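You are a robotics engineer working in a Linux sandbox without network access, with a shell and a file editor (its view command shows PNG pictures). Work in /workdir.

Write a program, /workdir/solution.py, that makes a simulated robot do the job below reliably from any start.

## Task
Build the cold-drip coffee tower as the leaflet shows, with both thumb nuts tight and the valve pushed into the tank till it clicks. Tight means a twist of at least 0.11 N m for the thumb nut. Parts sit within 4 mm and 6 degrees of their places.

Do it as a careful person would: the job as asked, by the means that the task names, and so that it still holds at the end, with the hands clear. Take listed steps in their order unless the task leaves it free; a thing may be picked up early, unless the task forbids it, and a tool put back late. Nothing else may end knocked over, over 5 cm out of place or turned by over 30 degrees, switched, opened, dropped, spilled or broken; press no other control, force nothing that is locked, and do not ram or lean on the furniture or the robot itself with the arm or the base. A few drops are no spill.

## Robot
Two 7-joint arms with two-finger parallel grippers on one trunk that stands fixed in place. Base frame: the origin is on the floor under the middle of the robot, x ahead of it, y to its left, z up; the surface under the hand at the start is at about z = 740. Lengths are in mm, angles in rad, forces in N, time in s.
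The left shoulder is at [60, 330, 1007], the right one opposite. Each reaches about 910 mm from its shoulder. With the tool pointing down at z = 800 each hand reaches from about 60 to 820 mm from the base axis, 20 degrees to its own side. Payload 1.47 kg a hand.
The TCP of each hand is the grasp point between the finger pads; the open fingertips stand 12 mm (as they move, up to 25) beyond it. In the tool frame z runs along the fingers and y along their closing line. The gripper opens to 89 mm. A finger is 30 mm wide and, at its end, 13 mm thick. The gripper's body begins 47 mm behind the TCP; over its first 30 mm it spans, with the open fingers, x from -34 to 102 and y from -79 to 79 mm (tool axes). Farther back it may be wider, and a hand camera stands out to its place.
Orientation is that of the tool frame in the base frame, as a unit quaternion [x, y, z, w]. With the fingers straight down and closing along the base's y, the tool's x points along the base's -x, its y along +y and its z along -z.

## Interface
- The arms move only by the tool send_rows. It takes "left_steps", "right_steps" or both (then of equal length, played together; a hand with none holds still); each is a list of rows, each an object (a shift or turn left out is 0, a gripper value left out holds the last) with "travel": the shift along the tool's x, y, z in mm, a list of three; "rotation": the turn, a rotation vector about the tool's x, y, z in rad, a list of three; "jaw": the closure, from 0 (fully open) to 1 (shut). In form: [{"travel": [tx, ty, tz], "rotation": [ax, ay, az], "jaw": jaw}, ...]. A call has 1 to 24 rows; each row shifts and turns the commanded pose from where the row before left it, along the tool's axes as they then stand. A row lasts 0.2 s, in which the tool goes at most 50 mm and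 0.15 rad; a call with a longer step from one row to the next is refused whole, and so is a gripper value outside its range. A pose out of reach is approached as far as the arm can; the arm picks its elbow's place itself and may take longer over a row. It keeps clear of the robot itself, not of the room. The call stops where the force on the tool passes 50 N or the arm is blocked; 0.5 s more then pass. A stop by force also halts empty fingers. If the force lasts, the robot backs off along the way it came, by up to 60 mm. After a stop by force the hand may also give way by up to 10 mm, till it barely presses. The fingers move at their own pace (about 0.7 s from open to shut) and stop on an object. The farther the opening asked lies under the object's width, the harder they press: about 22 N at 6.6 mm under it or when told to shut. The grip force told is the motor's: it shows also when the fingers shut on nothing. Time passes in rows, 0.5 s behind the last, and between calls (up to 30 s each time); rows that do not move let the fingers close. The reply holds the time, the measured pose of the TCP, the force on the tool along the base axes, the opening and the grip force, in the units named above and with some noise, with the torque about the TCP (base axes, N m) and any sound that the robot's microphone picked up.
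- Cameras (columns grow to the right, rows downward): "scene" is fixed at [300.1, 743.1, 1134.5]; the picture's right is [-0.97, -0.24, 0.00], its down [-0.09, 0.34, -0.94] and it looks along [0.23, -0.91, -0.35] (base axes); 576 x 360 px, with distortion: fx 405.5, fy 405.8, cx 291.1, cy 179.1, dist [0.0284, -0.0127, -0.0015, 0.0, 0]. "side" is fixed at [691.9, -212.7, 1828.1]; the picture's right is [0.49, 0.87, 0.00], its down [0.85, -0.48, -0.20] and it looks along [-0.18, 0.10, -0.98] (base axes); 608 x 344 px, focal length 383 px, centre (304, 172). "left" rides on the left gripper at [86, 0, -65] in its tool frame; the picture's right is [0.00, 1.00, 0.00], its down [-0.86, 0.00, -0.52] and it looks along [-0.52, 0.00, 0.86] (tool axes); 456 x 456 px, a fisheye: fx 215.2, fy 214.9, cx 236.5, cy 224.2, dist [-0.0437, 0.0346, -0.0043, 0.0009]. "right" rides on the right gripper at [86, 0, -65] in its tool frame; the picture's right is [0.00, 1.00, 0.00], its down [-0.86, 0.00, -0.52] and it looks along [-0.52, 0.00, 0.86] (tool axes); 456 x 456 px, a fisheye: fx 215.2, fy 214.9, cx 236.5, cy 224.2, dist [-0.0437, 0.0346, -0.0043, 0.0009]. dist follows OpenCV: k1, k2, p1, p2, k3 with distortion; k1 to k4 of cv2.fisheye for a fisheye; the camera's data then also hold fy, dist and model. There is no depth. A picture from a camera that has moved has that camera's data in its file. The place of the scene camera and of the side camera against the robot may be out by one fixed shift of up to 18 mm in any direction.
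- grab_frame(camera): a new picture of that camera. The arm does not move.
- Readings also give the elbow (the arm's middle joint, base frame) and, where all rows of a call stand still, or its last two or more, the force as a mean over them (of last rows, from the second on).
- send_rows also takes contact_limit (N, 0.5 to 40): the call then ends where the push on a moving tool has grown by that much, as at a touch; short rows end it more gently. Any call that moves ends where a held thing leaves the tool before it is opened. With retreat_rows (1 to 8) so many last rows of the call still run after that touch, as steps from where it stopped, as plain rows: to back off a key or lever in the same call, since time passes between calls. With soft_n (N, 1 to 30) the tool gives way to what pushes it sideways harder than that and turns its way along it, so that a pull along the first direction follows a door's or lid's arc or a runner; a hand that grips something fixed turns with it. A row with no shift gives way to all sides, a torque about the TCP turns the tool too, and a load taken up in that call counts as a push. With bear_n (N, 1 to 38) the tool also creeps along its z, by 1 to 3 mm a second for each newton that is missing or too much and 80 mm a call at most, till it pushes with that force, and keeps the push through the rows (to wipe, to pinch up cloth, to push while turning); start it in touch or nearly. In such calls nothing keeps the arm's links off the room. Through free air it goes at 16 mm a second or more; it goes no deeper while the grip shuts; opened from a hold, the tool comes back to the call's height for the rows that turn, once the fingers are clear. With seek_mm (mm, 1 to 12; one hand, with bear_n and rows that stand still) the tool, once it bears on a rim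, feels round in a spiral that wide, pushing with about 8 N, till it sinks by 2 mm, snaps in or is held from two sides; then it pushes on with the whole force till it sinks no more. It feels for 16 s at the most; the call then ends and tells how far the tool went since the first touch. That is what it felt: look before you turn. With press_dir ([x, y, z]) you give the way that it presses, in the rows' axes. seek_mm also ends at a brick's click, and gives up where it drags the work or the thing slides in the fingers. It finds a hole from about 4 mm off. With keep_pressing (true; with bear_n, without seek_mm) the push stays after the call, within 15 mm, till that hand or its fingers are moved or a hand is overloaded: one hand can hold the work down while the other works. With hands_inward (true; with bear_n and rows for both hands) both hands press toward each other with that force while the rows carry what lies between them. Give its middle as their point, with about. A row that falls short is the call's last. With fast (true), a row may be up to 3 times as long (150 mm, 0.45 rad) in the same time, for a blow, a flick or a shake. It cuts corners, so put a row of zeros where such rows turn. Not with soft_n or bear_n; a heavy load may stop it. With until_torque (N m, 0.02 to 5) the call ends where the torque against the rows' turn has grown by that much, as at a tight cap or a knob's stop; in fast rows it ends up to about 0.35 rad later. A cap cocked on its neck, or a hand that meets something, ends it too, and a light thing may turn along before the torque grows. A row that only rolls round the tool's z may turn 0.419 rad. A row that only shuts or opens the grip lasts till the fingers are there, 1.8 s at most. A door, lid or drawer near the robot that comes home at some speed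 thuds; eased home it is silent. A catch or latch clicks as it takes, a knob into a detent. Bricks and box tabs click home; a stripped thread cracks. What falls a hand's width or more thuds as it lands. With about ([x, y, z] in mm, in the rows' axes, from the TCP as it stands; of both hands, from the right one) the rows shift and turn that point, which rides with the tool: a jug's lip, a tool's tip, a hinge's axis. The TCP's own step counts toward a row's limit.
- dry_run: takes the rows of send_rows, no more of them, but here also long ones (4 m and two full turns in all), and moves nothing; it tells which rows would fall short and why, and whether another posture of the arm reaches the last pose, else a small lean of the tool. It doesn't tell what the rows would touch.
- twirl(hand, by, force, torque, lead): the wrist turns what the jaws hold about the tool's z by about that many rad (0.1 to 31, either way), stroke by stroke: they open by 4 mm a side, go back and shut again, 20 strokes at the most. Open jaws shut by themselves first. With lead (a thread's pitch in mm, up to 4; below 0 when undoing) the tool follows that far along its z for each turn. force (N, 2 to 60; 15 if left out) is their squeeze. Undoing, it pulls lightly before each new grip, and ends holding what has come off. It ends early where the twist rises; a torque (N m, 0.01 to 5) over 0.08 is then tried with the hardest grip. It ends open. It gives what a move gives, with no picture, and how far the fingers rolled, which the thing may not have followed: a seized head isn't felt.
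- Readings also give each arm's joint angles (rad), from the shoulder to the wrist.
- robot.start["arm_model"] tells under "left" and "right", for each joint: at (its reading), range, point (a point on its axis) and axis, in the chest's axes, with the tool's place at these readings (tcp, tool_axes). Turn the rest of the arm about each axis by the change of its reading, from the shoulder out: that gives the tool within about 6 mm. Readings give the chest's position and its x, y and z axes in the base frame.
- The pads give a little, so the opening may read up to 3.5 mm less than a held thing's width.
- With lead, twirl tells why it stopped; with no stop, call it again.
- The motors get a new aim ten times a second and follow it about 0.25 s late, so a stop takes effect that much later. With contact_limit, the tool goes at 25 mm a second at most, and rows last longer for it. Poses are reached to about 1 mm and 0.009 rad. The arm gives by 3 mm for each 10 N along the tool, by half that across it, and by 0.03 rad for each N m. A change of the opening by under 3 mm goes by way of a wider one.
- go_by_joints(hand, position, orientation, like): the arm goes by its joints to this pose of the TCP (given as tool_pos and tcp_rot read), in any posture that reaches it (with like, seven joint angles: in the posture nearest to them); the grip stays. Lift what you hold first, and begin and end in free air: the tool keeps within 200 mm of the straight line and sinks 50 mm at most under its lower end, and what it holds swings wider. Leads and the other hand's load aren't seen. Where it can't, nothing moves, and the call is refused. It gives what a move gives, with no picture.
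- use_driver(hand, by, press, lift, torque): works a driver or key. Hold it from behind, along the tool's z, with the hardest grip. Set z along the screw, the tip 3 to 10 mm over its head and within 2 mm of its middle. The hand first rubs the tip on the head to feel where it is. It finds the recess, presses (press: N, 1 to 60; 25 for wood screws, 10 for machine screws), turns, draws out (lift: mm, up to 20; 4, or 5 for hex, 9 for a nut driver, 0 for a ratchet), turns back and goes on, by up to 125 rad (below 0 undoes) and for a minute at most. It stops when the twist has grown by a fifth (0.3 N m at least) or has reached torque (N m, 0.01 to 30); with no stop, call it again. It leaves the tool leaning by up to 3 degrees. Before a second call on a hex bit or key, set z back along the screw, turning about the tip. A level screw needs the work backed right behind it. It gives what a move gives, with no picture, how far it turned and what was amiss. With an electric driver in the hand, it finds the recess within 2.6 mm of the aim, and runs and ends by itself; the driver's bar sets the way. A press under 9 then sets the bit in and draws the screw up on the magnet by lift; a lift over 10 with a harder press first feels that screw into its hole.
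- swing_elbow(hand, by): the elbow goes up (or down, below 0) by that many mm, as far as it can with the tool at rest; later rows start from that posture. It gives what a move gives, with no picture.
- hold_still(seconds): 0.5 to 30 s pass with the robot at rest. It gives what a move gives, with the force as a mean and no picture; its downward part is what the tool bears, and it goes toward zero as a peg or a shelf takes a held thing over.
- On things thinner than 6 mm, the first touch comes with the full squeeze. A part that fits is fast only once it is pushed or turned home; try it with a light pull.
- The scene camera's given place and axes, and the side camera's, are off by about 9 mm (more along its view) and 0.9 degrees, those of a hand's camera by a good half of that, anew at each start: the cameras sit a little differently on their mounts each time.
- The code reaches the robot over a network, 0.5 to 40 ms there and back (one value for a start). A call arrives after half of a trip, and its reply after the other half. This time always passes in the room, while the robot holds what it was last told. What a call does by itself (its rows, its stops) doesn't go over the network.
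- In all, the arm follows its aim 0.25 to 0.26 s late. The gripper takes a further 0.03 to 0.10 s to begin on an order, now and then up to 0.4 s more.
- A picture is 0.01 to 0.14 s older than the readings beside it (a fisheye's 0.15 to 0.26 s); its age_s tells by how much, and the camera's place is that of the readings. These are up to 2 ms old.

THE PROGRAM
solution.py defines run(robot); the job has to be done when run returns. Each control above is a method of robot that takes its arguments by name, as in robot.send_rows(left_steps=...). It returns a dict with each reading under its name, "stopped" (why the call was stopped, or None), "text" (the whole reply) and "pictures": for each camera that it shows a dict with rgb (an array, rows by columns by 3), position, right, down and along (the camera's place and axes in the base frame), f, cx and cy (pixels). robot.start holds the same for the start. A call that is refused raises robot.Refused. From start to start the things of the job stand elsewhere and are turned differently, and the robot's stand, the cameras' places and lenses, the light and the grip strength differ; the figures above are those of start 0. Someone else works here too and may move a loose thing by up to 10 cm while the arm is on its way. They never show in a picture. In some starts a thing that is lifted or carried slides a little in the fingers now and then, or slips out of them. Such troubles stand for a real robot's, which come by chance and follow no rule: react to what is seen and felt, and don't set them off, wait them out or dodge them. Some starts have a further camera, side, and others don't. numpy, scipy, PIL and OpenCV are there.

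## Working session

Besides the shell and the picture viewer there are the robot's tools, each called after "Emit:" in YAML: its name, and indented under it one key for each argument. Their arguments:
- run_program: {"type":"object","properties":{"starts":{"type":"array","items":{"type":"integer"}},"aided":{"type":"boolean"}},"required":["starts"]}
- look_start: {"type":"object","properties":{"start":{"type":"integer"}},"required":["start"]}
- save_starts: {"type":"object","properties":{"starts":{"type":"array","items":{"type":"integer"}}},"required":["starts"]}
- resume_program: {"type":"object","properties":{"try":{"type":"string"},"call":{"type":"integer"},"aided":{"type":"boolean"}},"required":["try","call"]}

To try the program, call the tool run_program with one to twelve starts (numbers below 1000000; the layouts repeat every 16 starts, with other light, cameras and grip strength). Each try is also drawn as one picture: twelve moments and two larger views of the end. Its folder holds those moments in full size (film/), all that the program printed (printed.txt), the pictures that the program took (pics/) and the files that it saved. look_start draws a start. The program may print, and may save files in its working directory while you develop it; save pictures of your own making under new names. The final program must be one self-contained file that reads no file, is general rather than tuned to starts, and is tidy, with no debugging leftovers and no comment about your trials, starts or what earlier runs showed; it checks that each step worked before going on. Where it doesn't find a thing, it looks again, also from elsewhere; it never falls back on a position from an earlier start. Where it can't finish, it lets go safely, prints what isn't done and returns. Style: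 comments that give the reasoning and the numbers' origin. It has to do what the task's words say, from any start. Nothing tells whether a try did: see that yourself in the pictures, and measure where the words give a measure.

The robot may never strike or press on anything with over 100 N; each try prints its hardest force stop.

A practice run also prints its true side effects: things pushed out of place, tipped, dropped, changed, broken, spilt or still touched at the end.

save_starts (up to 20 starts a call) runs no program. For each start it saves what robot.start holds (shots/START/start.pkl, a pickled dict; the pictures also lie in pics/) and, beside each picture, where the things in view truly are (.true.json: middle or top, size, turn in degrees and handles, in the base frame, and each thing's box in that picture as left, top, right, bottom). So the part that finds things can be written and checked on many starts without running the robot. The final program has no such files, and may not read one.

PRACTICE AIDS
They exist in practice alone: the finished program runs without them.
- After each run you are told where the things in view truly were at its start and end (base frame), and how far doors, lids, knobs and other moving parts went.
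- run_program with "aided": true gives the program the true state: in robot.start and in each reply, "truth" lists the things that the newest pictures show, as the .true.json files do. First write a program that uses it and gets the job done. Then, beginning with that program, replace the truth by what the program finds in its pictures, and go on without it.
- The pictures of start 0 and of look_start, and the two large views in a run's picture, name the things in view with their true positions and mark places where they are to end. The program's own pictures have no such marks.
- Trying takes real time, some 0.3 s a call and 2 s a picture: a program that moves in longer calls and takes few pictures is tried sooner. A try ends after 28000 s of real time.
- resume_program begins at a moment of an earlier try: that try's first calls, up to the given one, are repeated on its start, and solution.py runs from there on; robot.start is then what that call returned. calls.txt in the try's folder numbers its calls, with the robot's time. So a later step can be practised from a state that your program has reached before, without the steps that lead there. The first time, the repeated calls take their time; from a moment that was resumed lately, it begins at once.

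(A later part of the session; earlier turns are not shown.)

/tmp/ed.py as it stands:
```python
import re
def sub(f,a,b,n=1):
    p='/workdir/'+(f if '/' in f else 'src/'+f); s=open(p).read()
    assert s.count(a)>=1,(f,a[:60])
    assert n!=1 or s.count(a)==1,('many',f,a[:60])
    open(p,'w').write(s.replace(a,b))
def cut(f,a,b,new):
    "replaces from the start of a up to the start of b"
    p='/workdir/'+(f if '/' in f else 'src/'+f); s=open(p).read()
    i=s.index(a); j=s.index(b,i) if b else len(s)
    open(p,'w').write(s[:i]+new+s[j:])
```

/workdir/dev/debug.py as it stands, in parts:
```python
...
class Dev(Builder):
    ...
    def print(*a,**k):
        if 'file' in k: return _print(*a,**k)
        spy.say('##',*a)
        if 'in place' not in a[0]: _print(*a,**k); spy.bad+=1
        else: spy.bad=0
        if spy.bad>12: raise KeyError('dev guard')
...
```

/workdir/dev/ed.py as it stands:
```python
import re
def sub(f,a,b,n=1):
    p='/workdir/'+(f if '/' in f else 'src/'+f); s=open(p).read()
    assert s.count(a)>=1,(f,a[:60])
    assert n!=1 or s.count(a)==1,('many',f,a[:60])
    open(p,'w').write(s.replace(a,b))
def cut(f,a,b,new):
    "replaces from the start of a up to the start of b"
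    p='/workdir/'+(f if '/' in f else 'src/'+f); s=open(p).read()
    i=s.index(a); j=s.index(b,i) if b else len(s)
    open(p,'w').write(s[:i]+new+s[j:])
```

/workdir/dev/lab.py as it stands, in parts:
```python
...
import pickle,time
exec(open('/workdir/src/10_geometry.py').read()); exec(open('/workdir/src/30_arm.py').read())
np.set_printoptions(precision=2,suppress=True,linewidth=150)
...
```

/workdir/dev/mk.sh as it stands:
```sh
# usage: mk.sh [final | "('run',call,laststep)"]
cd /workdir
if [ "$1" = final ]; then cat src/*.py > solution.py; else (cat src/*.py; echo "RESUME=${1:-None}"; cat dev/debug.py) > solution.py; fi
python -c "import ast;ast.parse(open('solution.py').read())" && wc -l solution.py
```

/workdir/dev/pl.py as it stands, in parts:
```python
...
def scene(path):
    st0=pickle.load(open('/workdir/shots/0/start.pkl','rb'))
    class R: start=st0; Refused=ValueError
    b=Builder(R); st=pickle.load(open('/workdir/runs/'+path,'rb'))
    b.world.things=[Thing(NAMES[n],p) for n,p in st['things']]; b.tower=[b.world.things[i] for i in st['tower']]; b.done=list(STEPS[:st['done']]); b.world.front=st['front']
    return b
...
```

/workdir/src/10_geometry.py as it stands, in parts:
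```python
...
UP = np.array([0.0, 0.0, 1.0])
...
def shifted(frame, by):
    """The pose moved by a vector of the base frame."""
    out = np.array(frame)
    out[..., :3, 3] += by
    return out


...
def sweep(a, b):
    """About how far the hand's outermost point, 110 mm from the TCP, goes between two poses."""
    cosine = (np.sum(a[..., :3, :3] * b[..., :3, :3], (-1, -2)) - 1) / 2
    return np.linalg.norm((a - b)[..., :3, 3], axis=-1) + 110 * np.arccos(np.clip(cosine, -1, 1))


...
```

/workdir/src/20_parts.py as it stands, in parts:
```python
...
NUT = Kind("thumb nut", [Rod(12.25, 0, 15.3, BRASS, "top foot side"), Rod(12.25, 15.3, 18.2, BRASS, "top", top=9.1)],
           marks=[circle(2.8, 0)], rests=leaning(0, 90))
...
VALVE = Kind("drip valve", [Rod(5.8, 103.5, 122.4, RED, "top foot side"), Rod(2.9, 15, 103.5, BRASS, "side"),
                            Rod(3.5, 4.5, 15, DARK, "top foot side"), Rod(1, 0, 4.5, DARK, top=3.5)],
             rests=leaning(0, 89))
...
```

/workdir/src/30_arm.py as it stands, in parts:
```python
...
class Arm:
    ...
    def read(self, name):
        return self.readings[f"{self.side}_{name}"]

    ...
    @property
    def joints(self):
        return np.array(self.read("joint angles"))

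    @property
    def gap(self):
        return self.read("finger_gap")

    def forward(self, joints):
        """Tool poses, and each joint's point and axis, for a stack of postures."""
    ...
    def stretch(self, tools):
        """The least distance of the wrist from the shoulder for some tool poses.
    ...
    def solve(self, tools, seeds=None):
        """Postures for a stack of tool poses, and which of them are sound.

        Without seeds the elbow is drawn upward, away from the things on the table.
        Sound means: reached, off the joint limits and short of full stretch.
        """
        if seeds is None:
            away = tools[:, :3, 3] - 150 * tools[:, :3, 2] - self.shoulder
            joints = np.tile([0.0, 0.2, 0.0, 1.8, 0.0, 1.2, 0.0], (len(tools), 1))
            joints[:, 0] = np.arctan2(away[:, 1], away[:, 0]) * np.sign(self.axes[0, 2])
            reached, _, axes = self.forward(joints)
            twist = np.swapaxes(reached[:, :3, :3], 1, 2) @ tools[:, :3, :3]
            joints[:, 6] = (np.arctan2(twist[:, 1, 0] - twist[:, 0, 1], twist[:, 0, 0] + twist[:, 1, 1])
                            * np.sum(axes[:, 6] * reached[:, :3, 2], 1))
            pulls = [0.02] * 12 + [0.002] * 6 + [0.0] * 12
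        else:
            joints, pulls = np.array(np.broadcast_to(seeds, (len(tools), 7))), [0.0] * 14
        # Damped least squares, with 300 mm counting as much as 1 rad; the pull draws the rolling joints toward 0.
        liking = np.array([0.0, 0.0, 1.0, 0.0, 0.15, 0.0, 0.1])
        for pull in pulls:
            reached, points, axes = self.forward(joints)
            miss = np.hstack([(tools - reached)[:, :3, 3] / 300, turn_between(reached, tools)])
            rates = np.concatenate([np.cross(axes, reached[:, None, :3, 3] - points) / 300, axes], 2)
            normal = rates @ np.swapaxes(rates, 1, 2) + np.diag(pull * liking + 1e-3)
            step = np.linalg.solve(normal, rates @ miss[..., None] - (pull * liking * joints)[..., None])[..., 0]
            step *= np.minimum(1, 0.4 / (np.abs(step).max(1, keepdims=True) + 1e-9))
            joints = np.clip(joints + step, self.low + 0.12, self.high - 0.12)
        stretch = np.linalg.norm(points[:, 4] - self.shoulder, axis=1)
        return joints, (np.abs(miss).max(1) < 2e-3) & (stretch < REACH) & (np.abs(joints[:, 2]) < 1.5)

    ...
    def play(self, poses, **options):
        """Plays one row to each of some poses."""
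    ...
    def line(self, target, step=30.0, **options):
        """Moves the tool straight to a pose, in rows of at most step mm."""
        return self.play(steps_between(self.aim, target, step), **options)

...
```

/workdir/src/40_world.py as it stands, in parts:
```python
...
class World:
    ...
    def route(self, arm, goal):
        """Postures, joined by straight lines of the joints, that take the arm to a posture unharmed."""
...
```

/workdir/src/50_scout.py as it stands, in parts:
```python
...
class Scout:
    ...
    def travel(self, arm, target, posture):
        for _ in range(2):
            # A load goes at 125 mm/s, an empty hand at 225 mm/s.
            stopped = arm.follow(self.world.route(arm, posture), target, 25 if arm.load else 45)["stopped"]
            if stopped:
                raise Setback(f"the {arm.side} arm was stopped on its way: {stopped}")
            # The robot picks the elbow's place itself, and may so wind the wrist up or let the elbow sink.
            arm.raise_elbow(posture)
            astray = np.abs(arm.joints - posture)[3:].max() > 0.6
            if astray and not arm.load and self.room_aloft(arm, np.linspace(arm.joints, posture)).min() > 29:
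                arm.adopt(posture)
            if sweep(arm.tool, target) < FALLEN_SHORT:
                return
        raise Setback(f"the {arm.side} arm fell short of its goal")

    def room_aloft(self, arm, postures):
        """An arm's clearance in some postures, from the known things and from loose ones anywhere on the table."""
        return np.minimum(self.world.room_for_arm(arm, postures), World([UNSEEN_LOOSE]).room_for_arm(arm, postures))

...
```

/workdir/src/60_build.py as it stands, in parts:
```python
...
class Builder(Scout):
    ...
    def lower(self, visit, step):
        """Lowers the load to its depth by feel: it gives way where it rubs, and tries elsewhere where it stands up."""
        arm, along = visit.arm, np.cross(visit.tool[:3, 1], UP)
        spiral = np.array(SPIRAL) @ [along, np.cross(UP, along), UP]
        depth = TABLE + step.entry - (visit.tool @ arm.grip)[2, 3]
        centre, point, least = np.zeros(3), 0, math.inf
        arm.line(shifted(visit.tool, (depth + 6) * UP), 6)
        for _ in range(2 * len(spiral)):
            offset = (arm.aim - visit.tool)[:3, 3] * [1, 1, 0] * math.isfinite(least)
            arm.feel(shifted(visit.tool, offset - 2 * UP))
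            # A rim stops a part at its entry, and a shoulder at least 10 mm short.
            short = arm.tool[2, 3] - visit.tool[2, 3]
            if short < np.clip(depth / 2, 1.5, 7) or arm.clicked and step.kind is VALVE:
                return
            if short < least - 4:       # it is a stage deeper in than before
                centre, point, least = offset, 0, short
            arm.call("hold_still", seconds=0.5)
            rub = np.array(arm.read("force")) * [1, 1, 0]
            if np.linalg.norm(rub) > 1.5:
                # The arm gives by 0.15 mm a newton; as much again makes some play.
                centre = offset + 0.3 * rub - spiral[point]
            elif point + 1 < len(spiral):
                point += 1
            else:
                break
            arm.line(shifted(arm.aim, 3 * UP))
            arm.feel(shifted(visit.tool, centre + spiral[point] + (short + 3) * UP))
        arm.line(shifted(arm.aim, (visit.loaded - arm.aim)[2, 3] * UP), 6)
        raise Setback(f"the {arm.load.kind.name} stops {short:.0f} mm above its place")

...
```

View /workdir/view/g106.png.png

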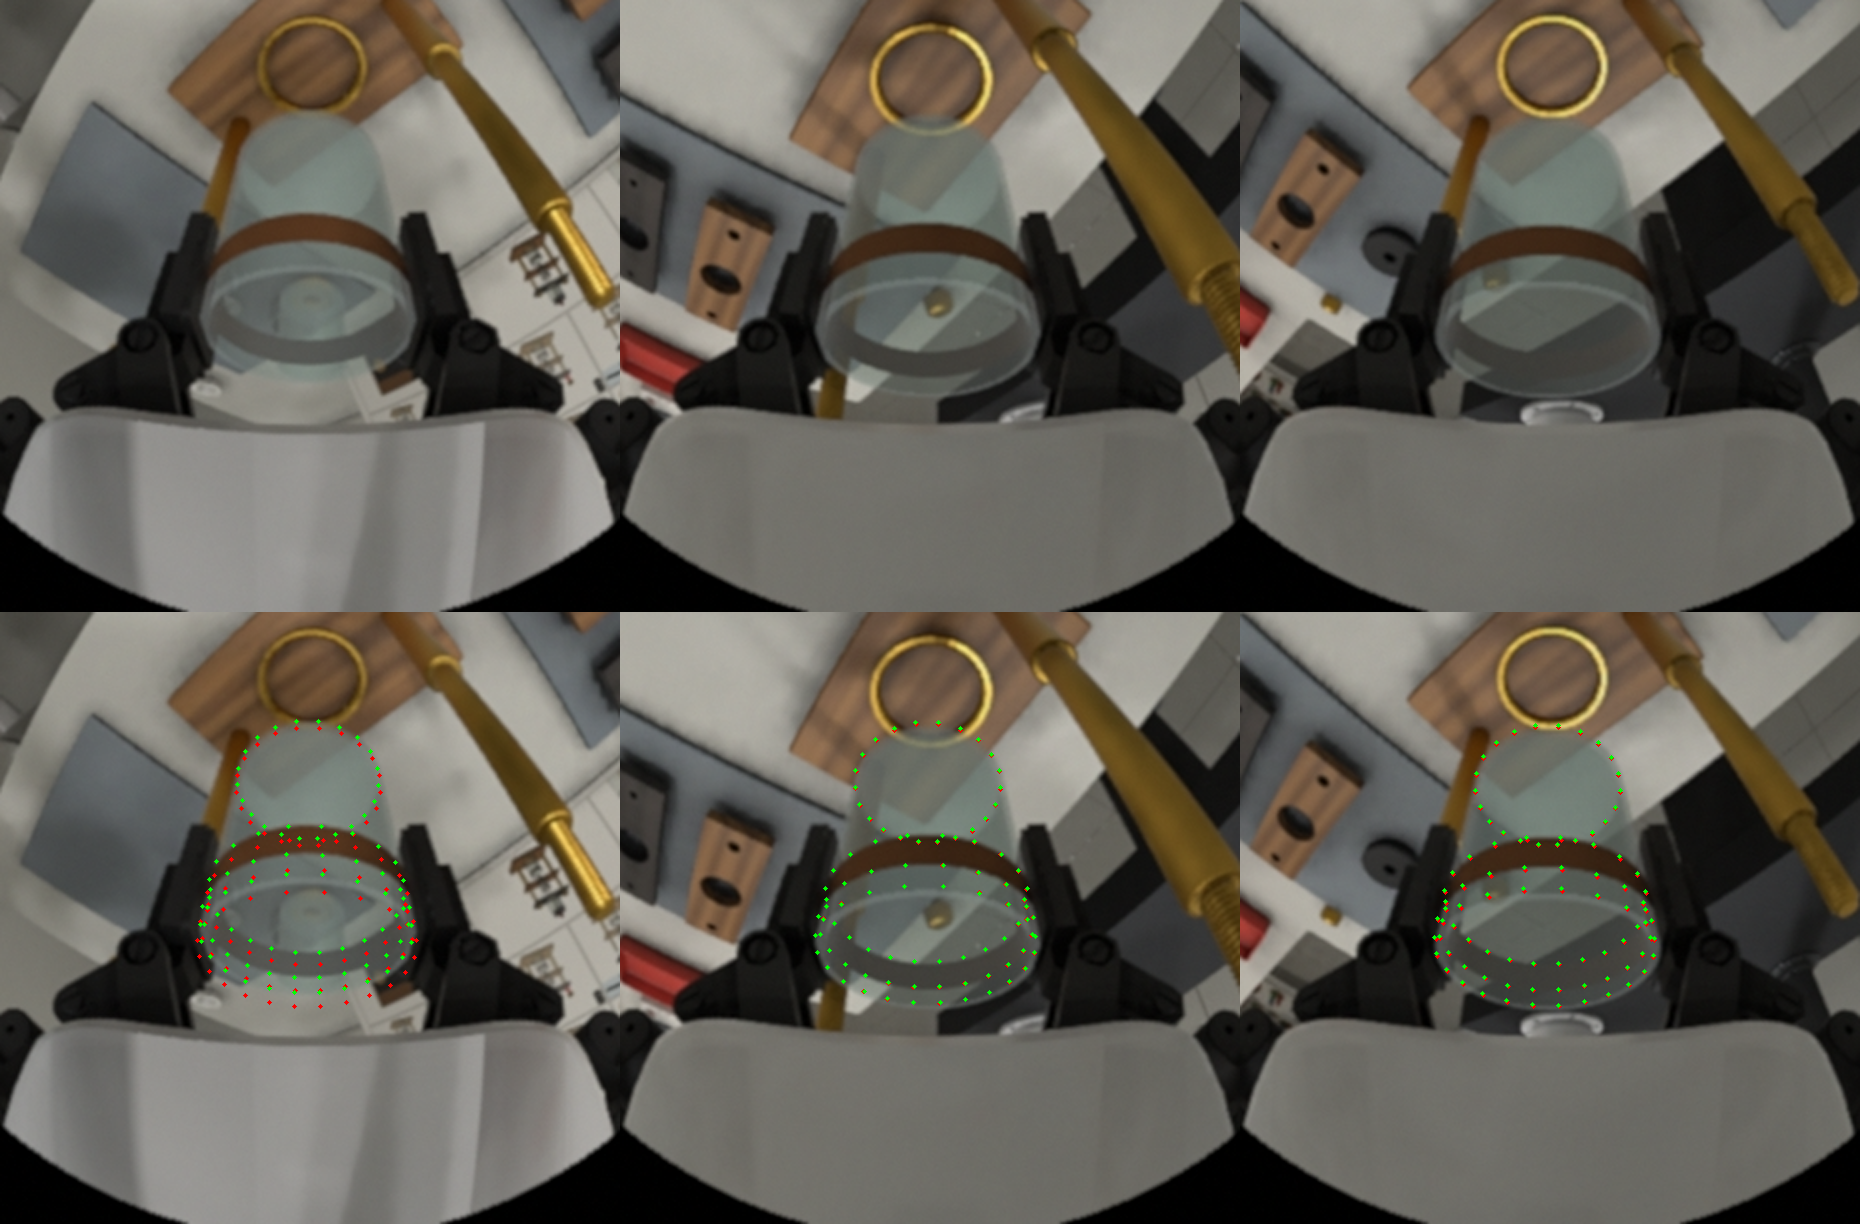

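```bash
cd /workdir; export OMP_NUM_THREADS=1 OPENBLAS_NUM_THREADS=1; cat > /tmp/e.py <<'E'
exec(open('/workdir/dev/ed.py').read())
sub('30_arm.py','''    def joints(self):
        return np.array(self.read("joint angles"))
''','''    def joints(self):
        """The posture. Two sets of angles give the same turn of the shoulder; plans use the one with less roll."""
        joints = np.array(self.read("joint angles"))
        if abs(joints[2]) > math.pi / 2:
            joints[:3] = joints[:3] * [1, -1, 1] + math.copysign(math.pi, joints[2]) * np.array([1, 0, -1])
        return joints
''')
sub('30_arm.py','''        Sound means: reached, off the joint limits and short of full stretch.
''','''        Sound means: reached, off the joint limits, short of full stretch and with the elbow not swung round.
''')
sub('30_arm.py','''        liking = np.array([0.0, 0.0, 1.0, 0.0, 0.15, 0.0, 0.1])
''','''        liking, roll = np.array([0.0, 0.0, 1.0, 0.0, 0.15, 0.0, 0.1]), joints[:, 2]
''')
sub('30_arm.py','(np.abs(joints[:, 2]) < 1.5)','(np.abs(joints[:, 2] - roll) < 1.5)')
sub('50_scout.py','''            astray = np.abs(arm.joints - posture)[3:].max() > 0.6
            if astray and not arm.load and self.room_aloft(arm, np.linspace(arm.joints, posture)).min() > 29:
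''','''            astray, swing = np.abs(arm.joints - posture)[3:].max() > 0.6, np.linspace(arm.read("joint angles"), posture)
            if astray and not arm.load and self.room_aloft(arm, swing).min() > 29:
''')
sub('60_build.py','''        centre, point, least = np.zeros(3), 0, math.inf
        arm.line(shifted(visit.tool, (depth + 6) * UP), 6)
        for _ in range(2 * len(spiral)):
''','''        centre, point, least, since = np.zeros(3), 0, math.inf, 0
        arm.line(shifted(visit.tool, (depth + 6) * UP), 6)
        for trial in range(2 * len(spiral)):
''')
sub('60_build.py','''                centre, point, least = offset, 0, short
''','''                centre, point, least, since = offset, 0, short, trial
            # A load that has slid down in the fingers seems to stop short wherever it is tried. Its play would have
            # let it in by now, so the look at its seat is left to judge. A nut and the valve have too little play.
            if trial - since >= 12 and short < 15 and step.kind not in (NUT, VALVE):
                return
''')
E
python /tmp/e.py; bash dev/mk.sh; cat dev/pl.py | head -30; awk 'length>120' src/*.py
```

```text
2361 solution.py
"offline planning helpers"
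exec(open("/workdir/dev/g6.py").read().rsplit("if __name__",1)[0])
def scene(path):
    st0=pickle.load(open('/workdir/shots/0/start.pkl','rb'))
    class R: start=st0; Refused=ValueError
    b=Builder(R); st=pickle.load(open('/workdir/runs/'+path,'rb'))
    b.world.things=[Thing(NAMES[n],p) for n,p in st['things']]; b.tower=[b.world.things[i] for i in st['tower']]; b.done=list(STEPS[:st['done']]); b.world.front=st['front']
    return b
def show(v):
    if not v: return 'none'
    h=v.hold; return '%s slant %.0f roll %.0f hold %s cost %.1f merit %.1f stretch %.0f q %s'%(v.arm.side,math.degrees(math.atan2(-h[0,2],-h[2,2])),math.degrees(math.asin(h[1,2])),h[:3,3],v.cost,v.merit,v.arm.stretch(v.tool),v.loaded_posture)
```

```bash
cd /workdir; export OMP_NUM_THREADS=1 OPENBLAS_NUM_THREADS=1; ls runs/037_start115/state*; cat > /tmp/t.py <<'E'
exec(open('/workdir/dev/pl.py').read())
b=scene('037_start115/state111.pkl')
for arm in b.arms:
  for q in ([-1.52,-0.81,2.66,1.28,0.17,1.06,-1.42],[-1.18,-1.14,1.93,1.24,0.88,1.27,-1.74],[1.2,-.5,-1.8,1.5,0,1,0],[-0.89,0.4,1.6,2.13,-0.48,1.03,-0.35]):
    b.readings[arm.side+'_joint angles']=q
    T,P,A=arm.forward(np.array([q,arm.joints])); print(arm.side,np.round(arm.joints,2).tolist(),'%.2f'%sweep(T[0],T[1]),np.abs(P[0,3:]-P[1,3:]).max(),np.abs(A[0,3:]-A[1,3:]).max())
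arm=b.arms[0]; print(arm.low,arm.high)
b.readings['left_joint angles']=[-1.52,-0.81,2.66,1.28,0.17,1.06,-1.42]
for g in ([1.29,0.76,0.02,1.27,-0.25,1.07,-1.17],[-0.35,-0.74,-0.14,2.18,-0.09,1.69,-1.51]):
    print(np.round(b.world.route(arm,np.array(g)),2).tolist())
E
timeout 300 python /tmp/t.py
```

```text
runs/037_start115/state111.pkl
left [1.62, 0.81, -0.48, 1.28, 0.17, 1.06, -1.42] 0.10 0.06781162266742058 0.00016780796616226528
left [1.96, 1.14, -1.21, 1.24, 0.88, 1.27, -1.74] 0.06 0.04718779123436434 0.00016002910639084655
left [-1.94, 0.5, 1.34, 1.5, 0.0, 1.0, 0.0] 0.07 0.046209042464852246 0.00014535392862641272
left [2.25, -0.4, -1.54, 2.13, -0.48, 1.03, -0.35] 0.12 0.06778491234442185 0.0001771906627952395
right [1.62, 0.81, -0.48, 1.28, 0.17, 1.06, -1.42] 0.09 0.05472806083469095 0.00015026044413235843
right [1.96, 1.14, -1.21, 1.24, 0.88, 1.27, -1.74] 0.06 0.04017491679411478 0.00013895252961446114
right [-1.94, 0.5, 1.34, 1.5, 0.0, 1.0, 0.0] 0.06 0.04497442931176465 0.0001307079352084739
right [2.25, -0.4, -1.54, 2.13, -0.48, 1.03, -0.35] 0.09 0.07029634723100742 0.00015340179206371762
[-3.05 -2.02 -3.05 -0.05 -3.05 -1.66 -3.05] [3.05 2.06 3.05 3.16 3.05 3.11 3.05]
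[[1.62, 0.81, -0.48, 1.28, 0.17, 1.06, -1.42], [1.29, 0.76, 0.02, 1.27, -0.25, 1.07, -1.17]]
[[1.62, 0.81, -0.48, 1.28, 0.17, 1.06, -1.42], [0.72, -0.7, -0.26, 2.0, -0.15, 1.82, -1.36], [-0.35, -0.74, -0.14, 2.18, -0.09, 1.69, -1.51]]
```

Emit:
run_program:
  starts: [115,106,126,127,128,129,130,131,132,133,134,135]
  aided: true

```text
start 115: the program ran to its end; ended at 1282 s after 599 calls; force stops 0; side effects: none; picture: runs/038_start115/film.png
truly, at the start (base frame, mm): drip stand middle [438.0, -105.0, 864.0], turned 59.0 degrees; small carafe middle [295.0, -305.0, 782.0], turned 127.0 degrees; oak shelf middle [494.0, 166.0, 765.0], turned -89.0 degrees; grounds chamber middle [602.0, -64.0, 775.0], turned -36.0 degrees; filter disc middle [427.0, -460.0, 767.0], turned 39.0 degrees; drip spreader middle [550.0, -511.0, 754.0], turned 25.0 degrees; black shelf middle [589.0, 167.0, 765.0], turned -89.0 degrees; water tank middle [548.0, -279.0, 796.0], turned 142.0 degrees; tank lid middle [315.0, 94.0, 755.0], turned 161.0 degrees; thumb nut middle [509.0, 303.0, 753.0], turned -169.0 degrees; thumb nut middle [399.0, 251.0, 757.0], turned -142.0 degrees; drip valve middle [535.0, -445.0, 809.0], turned -90.0 degrees; shelf board middle [479.0, 166.0, 750.0], turned -89.0 degrees; glassware board middle [475.0, -385.0, 762.0], turned -90.0 degrees; tower leaflet middle [762.0, -135.0, 873.0], turned -91.0 degrees
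truly, at the end (base frame, mm): drip stand middle [435.0, -104.0, 864.0], turned 59.0 degrees; small carafe middle [436.0, -105.0, 799.0], turned 113.0 degrees; oak shelf middle [435.0, -103.0, 880.0], turned -121.0 degrees; grounds chamber middle [435.0, -103.0, 885.0], turned -36.0 degrees; filter disc middle [435.0, -103.0, 890.0], turned 86.0 degrees; drip spreader middle [435.0, -103.0, 921.0], turned 87.0 degrees; black shelf middle [435.0, -104.0, 970.0], turned -121.0 degrees; water tank middle [435.0, -103.0, 997.0], turned -173.0 degrees; tank lid middle [435.0, -103.0, 1047.0], turned 147.0 degrees; thumb nut middle [401.0, -160.0, 985.0], turned 49.0 degrees; thumb nut middle [470.0, -48.0, 985.0], turned 154.0 degrees; drip valve middle [435.0, -103.0, 1019.0], turned -45.0 degrees; glassware board middle [475.0, -385.0, 762.0], turned -90.0 degrees; fresh cartridge middle [540.0, 668.0, 825.0], turned -90.0 degrees
The tower is built.
sim 1282 real 1928 cpu 124

start 106: the program ran to its end; ended at 1442 s after 699 calls; force stops 0; side effects: none; picture: runs/038_start106/film.png
truly, at the start (base frame, mm): drip stand middle [468.0, -52.0, 864.0], turned 86.0 degrees; small carafe middle [514.0, -331.0, 785.0], turned 174.0 degrees; oak shelf middle [540.0, 195.0, 765.0], turned -90.0 degrees; grounds chamber middle [562.0, -485.0, 764.0], turned 28.0 degrees; filter disc middle [587.0, -299.0, 767.0], turned 99.0 degrees; drip spreader middle [684.0, -479.0, 748.0], turned 49.0 degrees; black shelf middle [635.0, 195.0, 765.0], turned -90.0 degrees; water tank middle [619.0, -205.0, 796.0], turned -28.0 degrees; tank lid middle [445.0, 176.0, 756.0], turned 69.0 degrees; thumb nut middle [450.0, 323.0, 754.0], turned -173.0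 degrees; thumb nut middle [353.0, 134.0, 753.0], turned 69.0 degrees; drip valve middle [594.0, -363.0, 809.0], turned -87.0 degrees; shelf board middle [525.0, 195.0, 750.0], turned -90.0 degrees; glassware board middle [530.0, -306.0, 762.0], turned -87.0 degrees
truly, at the end (base frame, mm): drip stand middle [467.0, -52.0, 864.0], turned 86.0 degrees; small carafe middle [468.0, -52.0, 799.0], turned -170.0 degrees; oak shelf middle [467.0, -51.0, 880.0], turned -93.0 degrees; grounds chamber middle [466.0, -51.0, 885.0], turned 167.0 degrees; filter disc middle [466.0, -50.0, 890.0], turned 100.0 degrees; drip spreader middle [466.0, -50.0, 921.0], turned -177.0 degrees; black shelf middle [467.0, -52.0, 970.0], turned -94.0 degrees; water tank middle [467.0, -52.0, 997.0], turned -29.0 degrees; tank lid middle [467.0, -52.0, 1047.0], turned 168.0 degrees; thumb nut middle [463.0, -117.0, 985.0], turned -13.0 degrees; thumb nut middle [471.0, 14.0, 985.0], turned 3.0 degrees; drip valve middle [467.0, -52.0, 1019.0], turned -58.0 degrees
Setback: the tank lid has left the fingers.
Looking for the tank lid again.
The tower is built.
sim 1442 real 2047 cpu 125

start 126: the program ran to its end; ended at 1364 s after 658 calls; force stops 0; side effects: none; picture: runs/038_start126/film.png
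truly, at the start (base frame, mm): drip stand middle [561.0, -211.0, 864.0], turned -93.0 degrees; small carafe middle [477.0, -511.0, 785.0], turned 150.0 degrees; oak shelf middle [640.0, 45.0, 765.0], turned -90.0 degrees; grounds chamber middle [556.0, -367.0, 783.0], turned -31.0 degrees; filter disc middle [499.0, -671.0, 759.0], turned -100.0 degrees; drip spreader middle [620.0, -582.0, 756.0], turned -56.0 degrees; black shelf middle [735.0, 45.0, 765.0], turned -90.0 degrees; water tank middle [735.0, -299.0, 788.0], turned 111.0 degrees; tank lid middle [556.0, 32.0, 756.0], turned 43.0 degrees; thumb nut middle [495.0, 151.0, 757.0], turned -124.0 degrees; thumb nut middle [554.0, 179.0, 749.0], turned -98.0 degrees; drip valve middle [685.0, -545.0, 809.0], turned -90.0 degrees; shelf board middle [625.0, 45.0, 750.0], turned -90.0 degrees
truly, at the end (base frame, mm): drip stand middle [557.0, -211.0, 864.0], turned -94.0 degrees; small carafe middle [557.0, -210.0, 799.0], turned -166.0 degrees; oak shelf middle [558.0, -210.0, 880.0], turned -94.0 degrees; grounds chamber middle [558.0, -211.0, 885.0], turned -17.0 degrees; filter disc middle [558.0, -211.0, 890.0], turned -88.0 degrees; drip spreader middle [558.0, -210.0, 921.0], turned -28.0 degrees; black shelf middle [557.0, -210.0, 970.0], turned -95.0 degrees; water tank middle [557.0, -210.0, 997.0], turned 141.0 degrees; tank lid middle [557.0, -210.0, 1047.0], turned 73.0 degrees; thumb nut middle [562.0, -145.0, 985.0], turned -128.0 degrees; thumb nut middle [552.0, -276.0, 985.0], turned -164.0 degrees; drip valve middle [557.0, -210.0, 1019.0], turned 15.0 degrees
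The tower is built.
sim 1364 real 2019 cpu 120

start 127: the program ran to its end; ended at 1303 s after 606 calls; force stops 0; side effects: none; picture: runs/038_start127/film.png
truly, at the start (base frame, mm): drip stand middle [525.0, -173.0, 864.0], turned 120.0 degrees; small carafe middle [580.0, -439.0, 785.0], turned -102.0 degrees; oak shelf middle [590.0, 95.0, 765.0], turned -90.0 degrees; grounds chamber middle [718.0, -219.0, 775.0], turned -74.0 degrees; filter disc middle [632.0, -570.0, 763.0], turned -16.0 degrees; drip spreader middle [495.0, -356.0, 756.0], turned -136.0 degrees; black shelf middle [685.0, 95.0, 765.0], turned -90.0 degrees; water tank middle [693.0, -129.0, 788.0], turned -15.0 degrees; tank lid middle [437.0, 61.0, 756.0], turned 42.0 degrees; thumb nut middle [592.0, 257.0, 749.0], turned -41.0 degrees; thumb nut middle [516.0, 93.0, 757.0], turned 59.0 degrees; drip valve middle [635.0, -495.0, 809.0], turned -90.0 degrees; shelf board middle [575.0, 95.0, 750.0], turned -90.0 degrees; scrap tray middle [635.0, 410.0, 755.0], turned -90.0 degrees; glassware board middle [575.0, -435.0, 762.0], turned -90.0 degrees
truly, at the end (base frame, mm): drip stand middle [524.0, -172.0, 864.0], turned 120.0 degrees; small carafe middle [525.0, -173.0, 799.0], turned -118.0 degrees; oak shelf middle [523.0, -172.0, 880.0], turned -60.0 degrees; grounds chamber middle [524.0, -171.0, 885.0], turned -77.0 degrees; filter disc middle [525.0, -172.0, 890.0], turned 100.0 degrees; drip spreader middle [524.0, -171.0, 921.0], turned -165.0 degrees; black shelf middle [523.0, -172.0, 970.0], turned -60.0 degrees; water tank middle [523.0, -171.0, 997.0], turned 0.0 degrees; tank lid middle [523.0, -171.0, 1047.0], turned 17.0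 degrees; thumb nut middle [491.0, -115.0, 985.0], turned -134.0 degrees; thumb nut middle [556.0, -230.0, 985.0], turned -58.0 degrees; drip valve middle [523.0, -171.0, 1019.0], turned 15.0 degrees
The tower is built.
sim 1303 real 1906 cpu 106

start 128: the program ran to its end; ended at 1381 s after 668 calls; force stops 0; side effects: none; picture: runs/038_start128/film.png
truly, at the start (base frame, mm): drip stand middle [528.0, -130.0, 864.0], turned -90.0 degrees; small carafe middle [456.0, -346.0, 785.0], turned 100.0 degrees; oak shelf middle [537.0, 128.0, 765.0], turned -94.0 degrees; grounds chamber middle [672.0, -462.0, 783.0], turned 26.0 degrees; filter disc middle [604.0, -542.0, 759.0], turned -161.0 degrees; drip spreader middle [481.0, -555.0, 748.0], turned -45.0 degrees; black shelf middle [632.0, 121.0, 765.0], turned -94.0 degrees; water tank middle [647.0, -181.0, 788.0], turned 44.0 degrees; tank lid middle [384.0, 279.0, 753.0], turned 72.0 degrees; thumb nut middle [599.0, 260.0, 752.0], turned 171.0 degrees; thumb nut middle [491.0, 249.0, 757.0], turned -106.0 degrees; drip valve middle [585.0, -445.0, 809.0], turned -90.0 degrees; shelf board middle [522.0, 129.0, 750.0], turned -94.0 degrees; glassware board middle [525.0, -385.0, 762.0], turned -90.0 degrees
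truly, at the end (base frame, mm): drip stand middle [526.0, -131.0, 864.0], turned -90.0 degrees; small carafe middle [527.0, -130.0, 799.0], turned 118.0 degrees; oak shelf middle [526.0, -131.0, 880.0], turned -90.0 degrees; grounds chamber middle [526.0, -132.0, 885.0], turned 56.0 degrees; filter disc middle [526.0, -133.0, 890.0], turned -114.0 degrees; drip spreader middle [527.0, -133.0, 921.0], turned 15.0 degrees; black shelf middle [525.0, -131.0, 970.0], turned -90.0 degrees; water tank middle [526.0, -131.0, 997.0], turned 89.0 degrees; tank lid middle [527.0, -131.0, 1047.0], turned 119.0 degrees; thumb nut middle [526.0, -65.0, 985.0], turned 98.0 degrees; thumb nut middle [527.0, -197.0, 985.0], turned 143.0 degrees; drip valve middle [526.0, -131.0, 1019.0], turned -58.0 degrees
Setback: the filter disc has left the fingers.
Looking for the filter disc again.
The tower is built.
sim 1381 real 2109 cpu 138

start 129: the program ran to its end; ended at 1604 s after 757 calls; force stops 0; side effects: none; picture: runs/038_start129/film.png
truly, at the start (base frame, mm): drip stand middle [588.0, -99.0, 864.0], turned -24.0 degrees; small carafe middle [745.0, -358.0, 785.0], turned -84.0 degrees; oak shelf middle [647.0, 182.0, 765.0], turned -93.0 degrees; grounds chamber middle [760.0, -208.0, 775.0], turned -164.0 degrees; filter disc middle [689.0, -483.0, 759.0], turned 34.0 degrees; drip spreader middle [584.0, -493.0, 748.0], turned -71.0 degrees; black shelf middle [742.0, 177.0, 765.0], turned -93.0 degrees; water tank middle [763.0, -13.0, 788.0], turned -172.0 degrees; tank lid middle [549.0, 358.0, 749.0], turned 75.0 degrees; thumb nut middle [517.0, 143.0, 757.0], turned 154.0 degrees; thumb nut middle [626.0, 338.0, 749.0],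 turned -91.0 degrees; drip valve middle [685.0, -395.0, 809.0], turned -90.0 degrees; glassware board middle [625.0, -335.0, 762.0], turned -90.0 degrees; shelf board middle [632.0, 183.0, 750.0], turned -93.0 degrees
truly, at the end (base frame, mm): drip stand middle [588.0, -99.0, 864.0], turned -24.0 degrees; small carafe middle [590.0, -99.0, 799.0], turned -49.0 degrees; oak shelf middle [587.0, -100.0, 880.0], turned -24.0 degrees; grounds chamber middle [588.0, -100.0, 885.0], turned -164.0 degrees; filter disc middle [588.0, -100.0, 890.0], turned 115.0 degrees; drip spreader middle [588.0, -100.0, 921.0], turned -91.0 degrees; black shelf middle [588.0, -100.0, 970.0], turned -24.0 degrees; water tank middle [588.0, -101.0, 997.0], turned -144.0 degrees; tank lid middle [588.0, -100.0, 1047.0], turned 72.0 degrees; thumb nut middle [648.0, -127.0, 985.0], turned 95.0 degrees; thumb nut middle [528.0, -72.0, 985.0], turned -140.0 degrees; drip valve middle [588.0, -101.0, 1019.0], turned -180.0 degrees
Setback: the thumb nut has left the fingers.
Looking for the thumb nut again.
Looking for the thumb nut again.
The tower is built.
sim 1604 real 2288 cpu 203

start 130: the program ran to its end; ended at 1331 s after 656 calls; force stops 0; side effects: none; picture: runs/038_start130/film.png
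truly, at the start (base frame, mm): drip stand middle [557.0, -139.0, 864.0], turned 95.0 degrees; small carafe middle [428.0, -342.0, 785.0], turned -18.0 degrees; oak shelf middle [488.0, 149.0, 765.0], turned -90.0 degrees; grounds chamber middle [525.0, -304.0, 783.0], turned -106.0 degrees; filter disc middle [313.0, -532.0, 759.0], turned -172.0 degrees; drip spreader middle [420.0, -559.0, 748.0], turned 118.0 degrees; black shelf middle [583.0, 150.0, 765.0], turned -90.0 degrees; water tank middle [589.0, -440.0, 796.0], turned 162.0 degrees; tank lid middle [361.0, 144.0, 756.0], turned 69.0 degrees; thumb nut middle [350.0, 241.0, 757.0], turned -179.0 degrees; thumb nut middle [480.0, 308.0, 749.0], turned 56.0 degrees; drip valve middle [531.0, -439.0, 809.0], turned -92.0 degrees; shelf board middle [473.0, 149.0, 750.0], turned -90.0 degrees; glassware board middle [473.0, -378.0, 762.0], turned -92.0 degrees; tower leaflet middle [758.0, -64.0, 873.0], turned -88.0 degrees; scrap tray middle [535.0, 460.0, 755.0], turned -90.0 degrees
truly, at the end (base frame, mm): drip stand middle [557.0, -138.0, 864.0], turned 96.0 degrees; small carafe middle [558.0, -138.0, 799.0], turned -10.0 degrees; oak shelf middle [557.0, -138.0, 880.0], turned -84.0 degrees; grounds chamber middle [558.0, -137.0, 885.0], turned -77.0 degrees; filter disc middle [559.0, -137.0, 890.0], turned -157.0 degrees; drip spreader middle [558.0, -137.0, 921.0], turned 164.0 degrees; black shelf middle [556.0, -137.0, 970.0], turned -84.0 degrees; water tank middle [557.0, -137.0, 997.0], turned -153.0 degrees; tank lid middle [558.0, -137.0, 1047.0], turned 24.0 degrees; thumb nut middle [564.0, -204.0, 985.0], turned 163.0 degrees; thumb nut middle [550.0, -72.0, 985.0], turned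 19.0 degrees; drip valve middle [557.0, -137.0, 1019.0], turned -61.0 degrees; glassware board middle [473.0, -378.0, 762.0], turned -92.0 degrees
Setback: the fingers met something on their way in.
Looking for the drip spreader again.
The tower is built.
sim 1331 real 2024 cpu 119

start 131: the program ran to its end; ended at 1563 s after 757 calls; force stops 0; side effects: none; picture: runs/038_start131/film.png
truly, at the start (base frame, mm): drip stand middle [438.0, -105.0, 864.0], turned 59.0 degrees; small carafe middle [295.0, -305.0, 782.0], turned 127.0 degrees; oak shelf middle [494.0, 166.0, 765.0], turned -89.0 degrees; grounds chamber middle [602.0, -64.0, 775.0], turned -36.0 degrees; filter disc middle [427.0, -460.0, 767.0], turned 39.0 degrees; drip spreader middle [550.0, -511.0, 754.0], turned 25.0 degrees; black shelf middle [589.0, 167.0, 765.0], turned -89.0 degrees; water tank middle [548.0, -279.0, 796.0], turned 142.0 degrees; tank lid middle [315.0, 94.0, 755.0], turned 161.0 degrees; thumb nut middle [509.0, 303.0, 753.0], turned -169.0 degrees; thumb nut middle [399.0, 251.0, 757.0], turned -142.0 degrees; drip valve middle [535.0, -445.0, 809.0], turned -90.0 degrees; tower leaflet middle [762.0, -135.0, 873.0], turned -91.0 degrees; glassware board middle [475.0, -385.0, 762.0], turned -90.0 degrees; shelf board middle [479.0, 166.0, 750.0], turned -89.0 degrees
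truly, at the end (base frame, mm): drip stand middle [437.0, -105.0, 864.0], turned 59.0 degrees; small carafe middle [438.0, -105.0, 799.0], turned 114.0 degrees; oak shelf middle [437.0, -105.0, 880.0], turned -121.0 degrees; grounds chamber middle [437.0, -105.0, 885.0], turned -52.0 degrees; filter disc middle [437.0, -105.0, 890.0], turned 34.0 degrees; drip spreader middle [437.0, -105.0, 921.0], turned 44.0 degrees; black shelf middle [437.0, -105.0, 970.0], turned -121.0 degrees; water tank middle [437.0, -105.0, 997.0], turned 172.0 degrees; tank lid middle [438.0, -104.0, 1047.0], turned 85.0 degrees; thumb nut middle [403.0, -161.0, 985.0], turned -90.0 degrees; thumb nut middle [471.0, -48.0, 985.0], turned 155.0 degrees; drip valve middle [437.0, -105.0, 1019.0], turned -75.0 degrees; glassware board middle [475.0, -385.0, 762.0], turned -90.0 degrees; fresh cartridge middle [540.0, 668.0, 825.0], turned -90.0 degrees
Setback: the thumb nut has left the fingers.
Looking for the thumb nut again.
The tower is built.
sim 1563 real 2322 cpu 175

start 132: the program ran to its end; ended at 1376 s after 666 calls; force stops 0; side effects: none; picture: runs/038_start132/film.png
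truly, at the start (base frame, mm): drip stand middle [636.0, -65.0, 864.0], turned -4.0 degrees; small carafe middle [768.0, -344.0, 785.0], turned 74.0 degrees; oak shelf middle [651.0, 136.0, 765.0], turned -90.0 degrees; grounds chamber middle [668.0, -295.0, 783.0], turned 83.0 degrees; filter disc middle [620.0, -446.0, 767.0], turned -79.0 degrees; drip spreader middle [476.0, -391.0, 756.0], turned -27.0 degrees; black shelf middle [746.0, 135.0, 765.0], turned -90.0 degrees; water tank middle [731.0, -186.0, 788.0], turned -69.0 degrees; tank lid middle [551.0, 346.0, 749.0], turned 73.0 degrees; thumb nut middle [489.0, 156.0, 757.0], turned -47.0 degrees; thumb nut middle [578.0, 198.0, 757.0], turned 51.0 degrees; drip valve middle [687.0, -411.0, 809.0], turned -83.0 degrees; shelf board middle [636.0, 136.0, 750.0], turned -90.0 degrees; glassware board middle [620.0, -358.0, 762.0], turned -83.0 degrees
truly, at the end (base frame, mm): drip stand middle [562.0, -65.0, 864.0], turned -5.0 degrees; small carafe middle [562.0, -66.0, 799.0], turned 59.0 degrees; oak shelf middle [563.0, -66.0, 880.0], turned -4.0 degrees; grounds chamber middle [563.0, -65.0, 885.0], turned 113.0 degrees; filter disc middle [564.0, -66.0, 890.0], turned -5.0 degrees; drip spreader middle [563.0, -66.0, 921.0], turned -76.0 degrees; black shelf middle [561.0, -66.0, 970.0], turned -5.0 degrees; water tank middle [561.0, -65.0, 997.0], turned -99.0 degrees; tank lid middle [560.0, -65.0, 1047.0], turned 149.0 degrees; thumb nut middle [628.0, -70.0, 985.0], turned -157.0 degrees; thumb nut middle [496.0, -60.0, 985.0], turned 1.0 degrees; drip valve middle [561.0, -65.0, 1019.0], turned -53.0 degrees
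Setback: the drip spreader has left the fingers.
Looking for the drip spreader again.
The tower is built.
sim 1376 real 2031 cpu 116

start 133: the program ran to its end; ended at 1456 s after 714 calls; force stops 0; side effects: none; picture: runs/038_start133/film.png
truly, at the start (base frame, mm): drip stand middle [596.0, 14.0, 864.0], turned -23.0 degrees; small carafe middle [514.0, -428.0, 782.0], turned 162.0 degrees; oak shelf middle [640.0, 245.0, 765.0], turned -90.0 degrees; grounds chamber middle [595.0, -145.0, 775.0], turned -160.0 degrees; filter disc middle [705.0, -432.0, 759.0], turned 158.0 degrees; drip spreader middle [761.0, -318.0, 756.0], turned 3.0 degrees; black shelf middle [735.0, 245.0, 765.0], turned -90.0 degrees; water tank middle [619.0, -310.0, 796.0], turned -39.0 degrees; tank lid middle [467.0, 190.0, 756.0], turned 3.0 degrees; thumb nut middle [576.0, 283.0, 757.0], turned 153.0 degrees; thumb nut middle [455.0, 358.0, 753.0], turned -161.0 degrees; drip valve middle [685.0, -345.0, 809.0], turned -90.0 degrees; glassware board middle [625.0, -285.0, 762.0], turned -90.0 degrees; shelf board middle [625.0, 245.0, 750.0], turned -90.0 degrees
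truly, at the end (base frame, mm): drip stand middle [536.0, 32.0, 864.0], turned -16.0 degrees; small carafe middle [536.0, 32.0, 799.0], turned -174.0 degrees; oak shelf middle [536.0, 33.0, 880.0], turned -16.0 degrees; grounds chamber middle [537.0, 33.0, 885.0], turned -150.0 degrees; filter disc middle [537.0, 33.0, 890.0], turned 153.0 degrees; drip spreader middle [537.0, 33.0, 921.0], turned 108.0 degrees; black shelf middle [536.0, 33.0, 970.0], turned -16.0 degrees; water tank middle [535.0, 33.0, 997.0], turned -10.0 degrees; tank lid middle [535.0, 32.0, 1047.0], turned -10.0 degrees; thumb nut middle [473.0, 50.0, 985.0], turned 108.0 degrees; thumb nut middle [600.0, 15.0, 985.0], turned -136.0 degrees; drip valve middle [535.0, 33.0, 1019.0], turned -179.0 degrees
Setback: the carafe has left the fingers.
Looking for the carafe again.
The tower is built.
sim 1456 real 2124 cpu 126

start 134: the program ran to its end; ended at 1405 s after 685 calls; force stops 0; side effects: none; picture: runs/038_start134/film.png
truly, at the start (base frame, mm): drip stand middle [560.0, -203.0, 864.0], turned -19.0 degrees; small carafe middle [536.0, -591.0, 777.0], turned -50.0 degrees; oak shelf middle [532.0, 116.0, 765.0], turned -87.0 degrees; grounds chamber middle [456.0, -365.0, 783.0], turned 63.0 degrees; filter disc middle [594.0, -403.0, 767.0], turned 64.0 degrees; drip spreader middle [672.0, -415.0, 756.0], turned 89.0 degrees; black shelf middle [627.0, 120.0, 765.0], turned -87.0 degrees; water tank middle [503.0, -494.0, 796.0], turned -108.0 degrees; tank lid middle [430.0, 82.0, 756.0], turned -80.0 degrees; thumb nut middle [459.0, 152.0, 757.0], turned -166.0 degrees; thumb nut middle [342.0, 36.0, 752.0], turned -81.0 degrees; drip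 valve middle [585.0, -495.0, 809.0], turned -90.0 degrees; shelf board middle [517.0, 115.0, 750.0], turned -87.0 degrees; glassware board middle [525.0, -435.0, 762.0], turned -90.0 degrees
truly, at the end (base frame, mm): drip stand middle [562.0, -202.0, 864.0], turned -19.0 degrees; small carafe middle [563.0, -202.0, 799.0], turned -21.0 degrees; oak shelf middle [562.0, -202.0, 880.0], turned 161.0 degrees; grounds chamber middle [562.0, -202.0, 885.0], turned 63.0 degrees; filter disc middle [563.0, -203.0, 890.0], turned 123.0 degrees; drip spreader middle [562.0, -202.0, 921.0], turned 148.0 degrees; black shelf middle [561.0, -201.0, 970.0], turned 161.0 degrees; water tank middle [562.0, -200.0, 997.0], turned -72.0 degrees; tank lid middle [561.0, -200.0, 1047.0], turned -155.0 degrees; thumb nut middle [499.0, -180.0, 985.0], turned -166.0 degrees; thumb nut middle [624.0, -224.0, 985.0], turned -138.0 degrees; drip valve middle [562.0, -200.0, 1019.0], turned -68.0 degrees
Looking for the grounds chamber again.
The tower is built.
sim 1405 real 2191 cpu 147

start 135: the program ran to its end; ended at 1431 s after 689 calls; force stops 0; side effects: none; picture: runs/038_start135/film.png
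truly, at the start (base frame, mm): drip stand middle [701.0, -114.0, 864.0], turned 172.0 degrees; small carafe middle [556.0, -254.0, 785.0], turned 89.0 degrees; oak shelf middle [693.0, 177.0, 765.0], turned -90.0 degrees; grounds chamber middle [746.0, -488.0, 775.0], turned 45.0 degrees; filter disc middle [661.0, -341.0, 767.0], turned 116.0 degrees; drip spreader middle [578.0, -507.0, 748.0], turned 148.0 degrees; black shelf middle [788.0, 177.0, 765.0], turned -90.0 degrees; water tank middle [610.0, -427.0, 796.0], turned 164.0 degrees; tank lid middle [582.0, 192.0, 756.0], turned 149.0 degrees; thumb nut middle [709.0, 349.0, 749.0], turned 45.0 degrees; thumb nut middle [503.0, 203.0, 749.0], turned -164.0 degrees; drip valve middle [735.0, -395.0, 809.0], turned -90.0 degrees; shelf board middle [678.0, 177.0, 750.0], turned -90.0 degrees; glassware board middle [675.0, -335.0, 762.0], turned -90.0 degrees
truly, at the end (base frame, mm): drip stand middle [583.0, -116.0, 864.0], turned 173.0 degrees; small carafe middle [584.0, -115.0, 799.0], turned 88.0 degrees; oak shelf middle [584.0, -116.0, 880.0], turned 173.0 degrees; grounds chamber middle [584.0, -116.0, 885.0], turned 87.0 degrees; filter disc middle [585.0, -115.0, 890.0], turned 82.0 degrees; drip spreader middle [585.0, -116.0, 921.0], turned 125.0 degrees; black shelf middle [583.0, -116.0, 970.0], turned 173.0 degrees; water tank middle [584.0, -116.0, 997.0], turned 179.0 degrees; tank lid middle [584.0, -116.0, 1047.0], turned 94.0 degrees; thumb nut middle [518.0, -107.0, 985.0], turned 33.0 degrees; thumb nut middle [649.0, -124.0, 985.0], turned -149.0 degrees; drip valve middle [584.0, -116.0, 1019.0], turned -70.0 degrees
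Setback: the tank lid has left the fingers.
Looking for the tank lid again.
The tower is built.
sim 1431 real 2052 cpu 126
```

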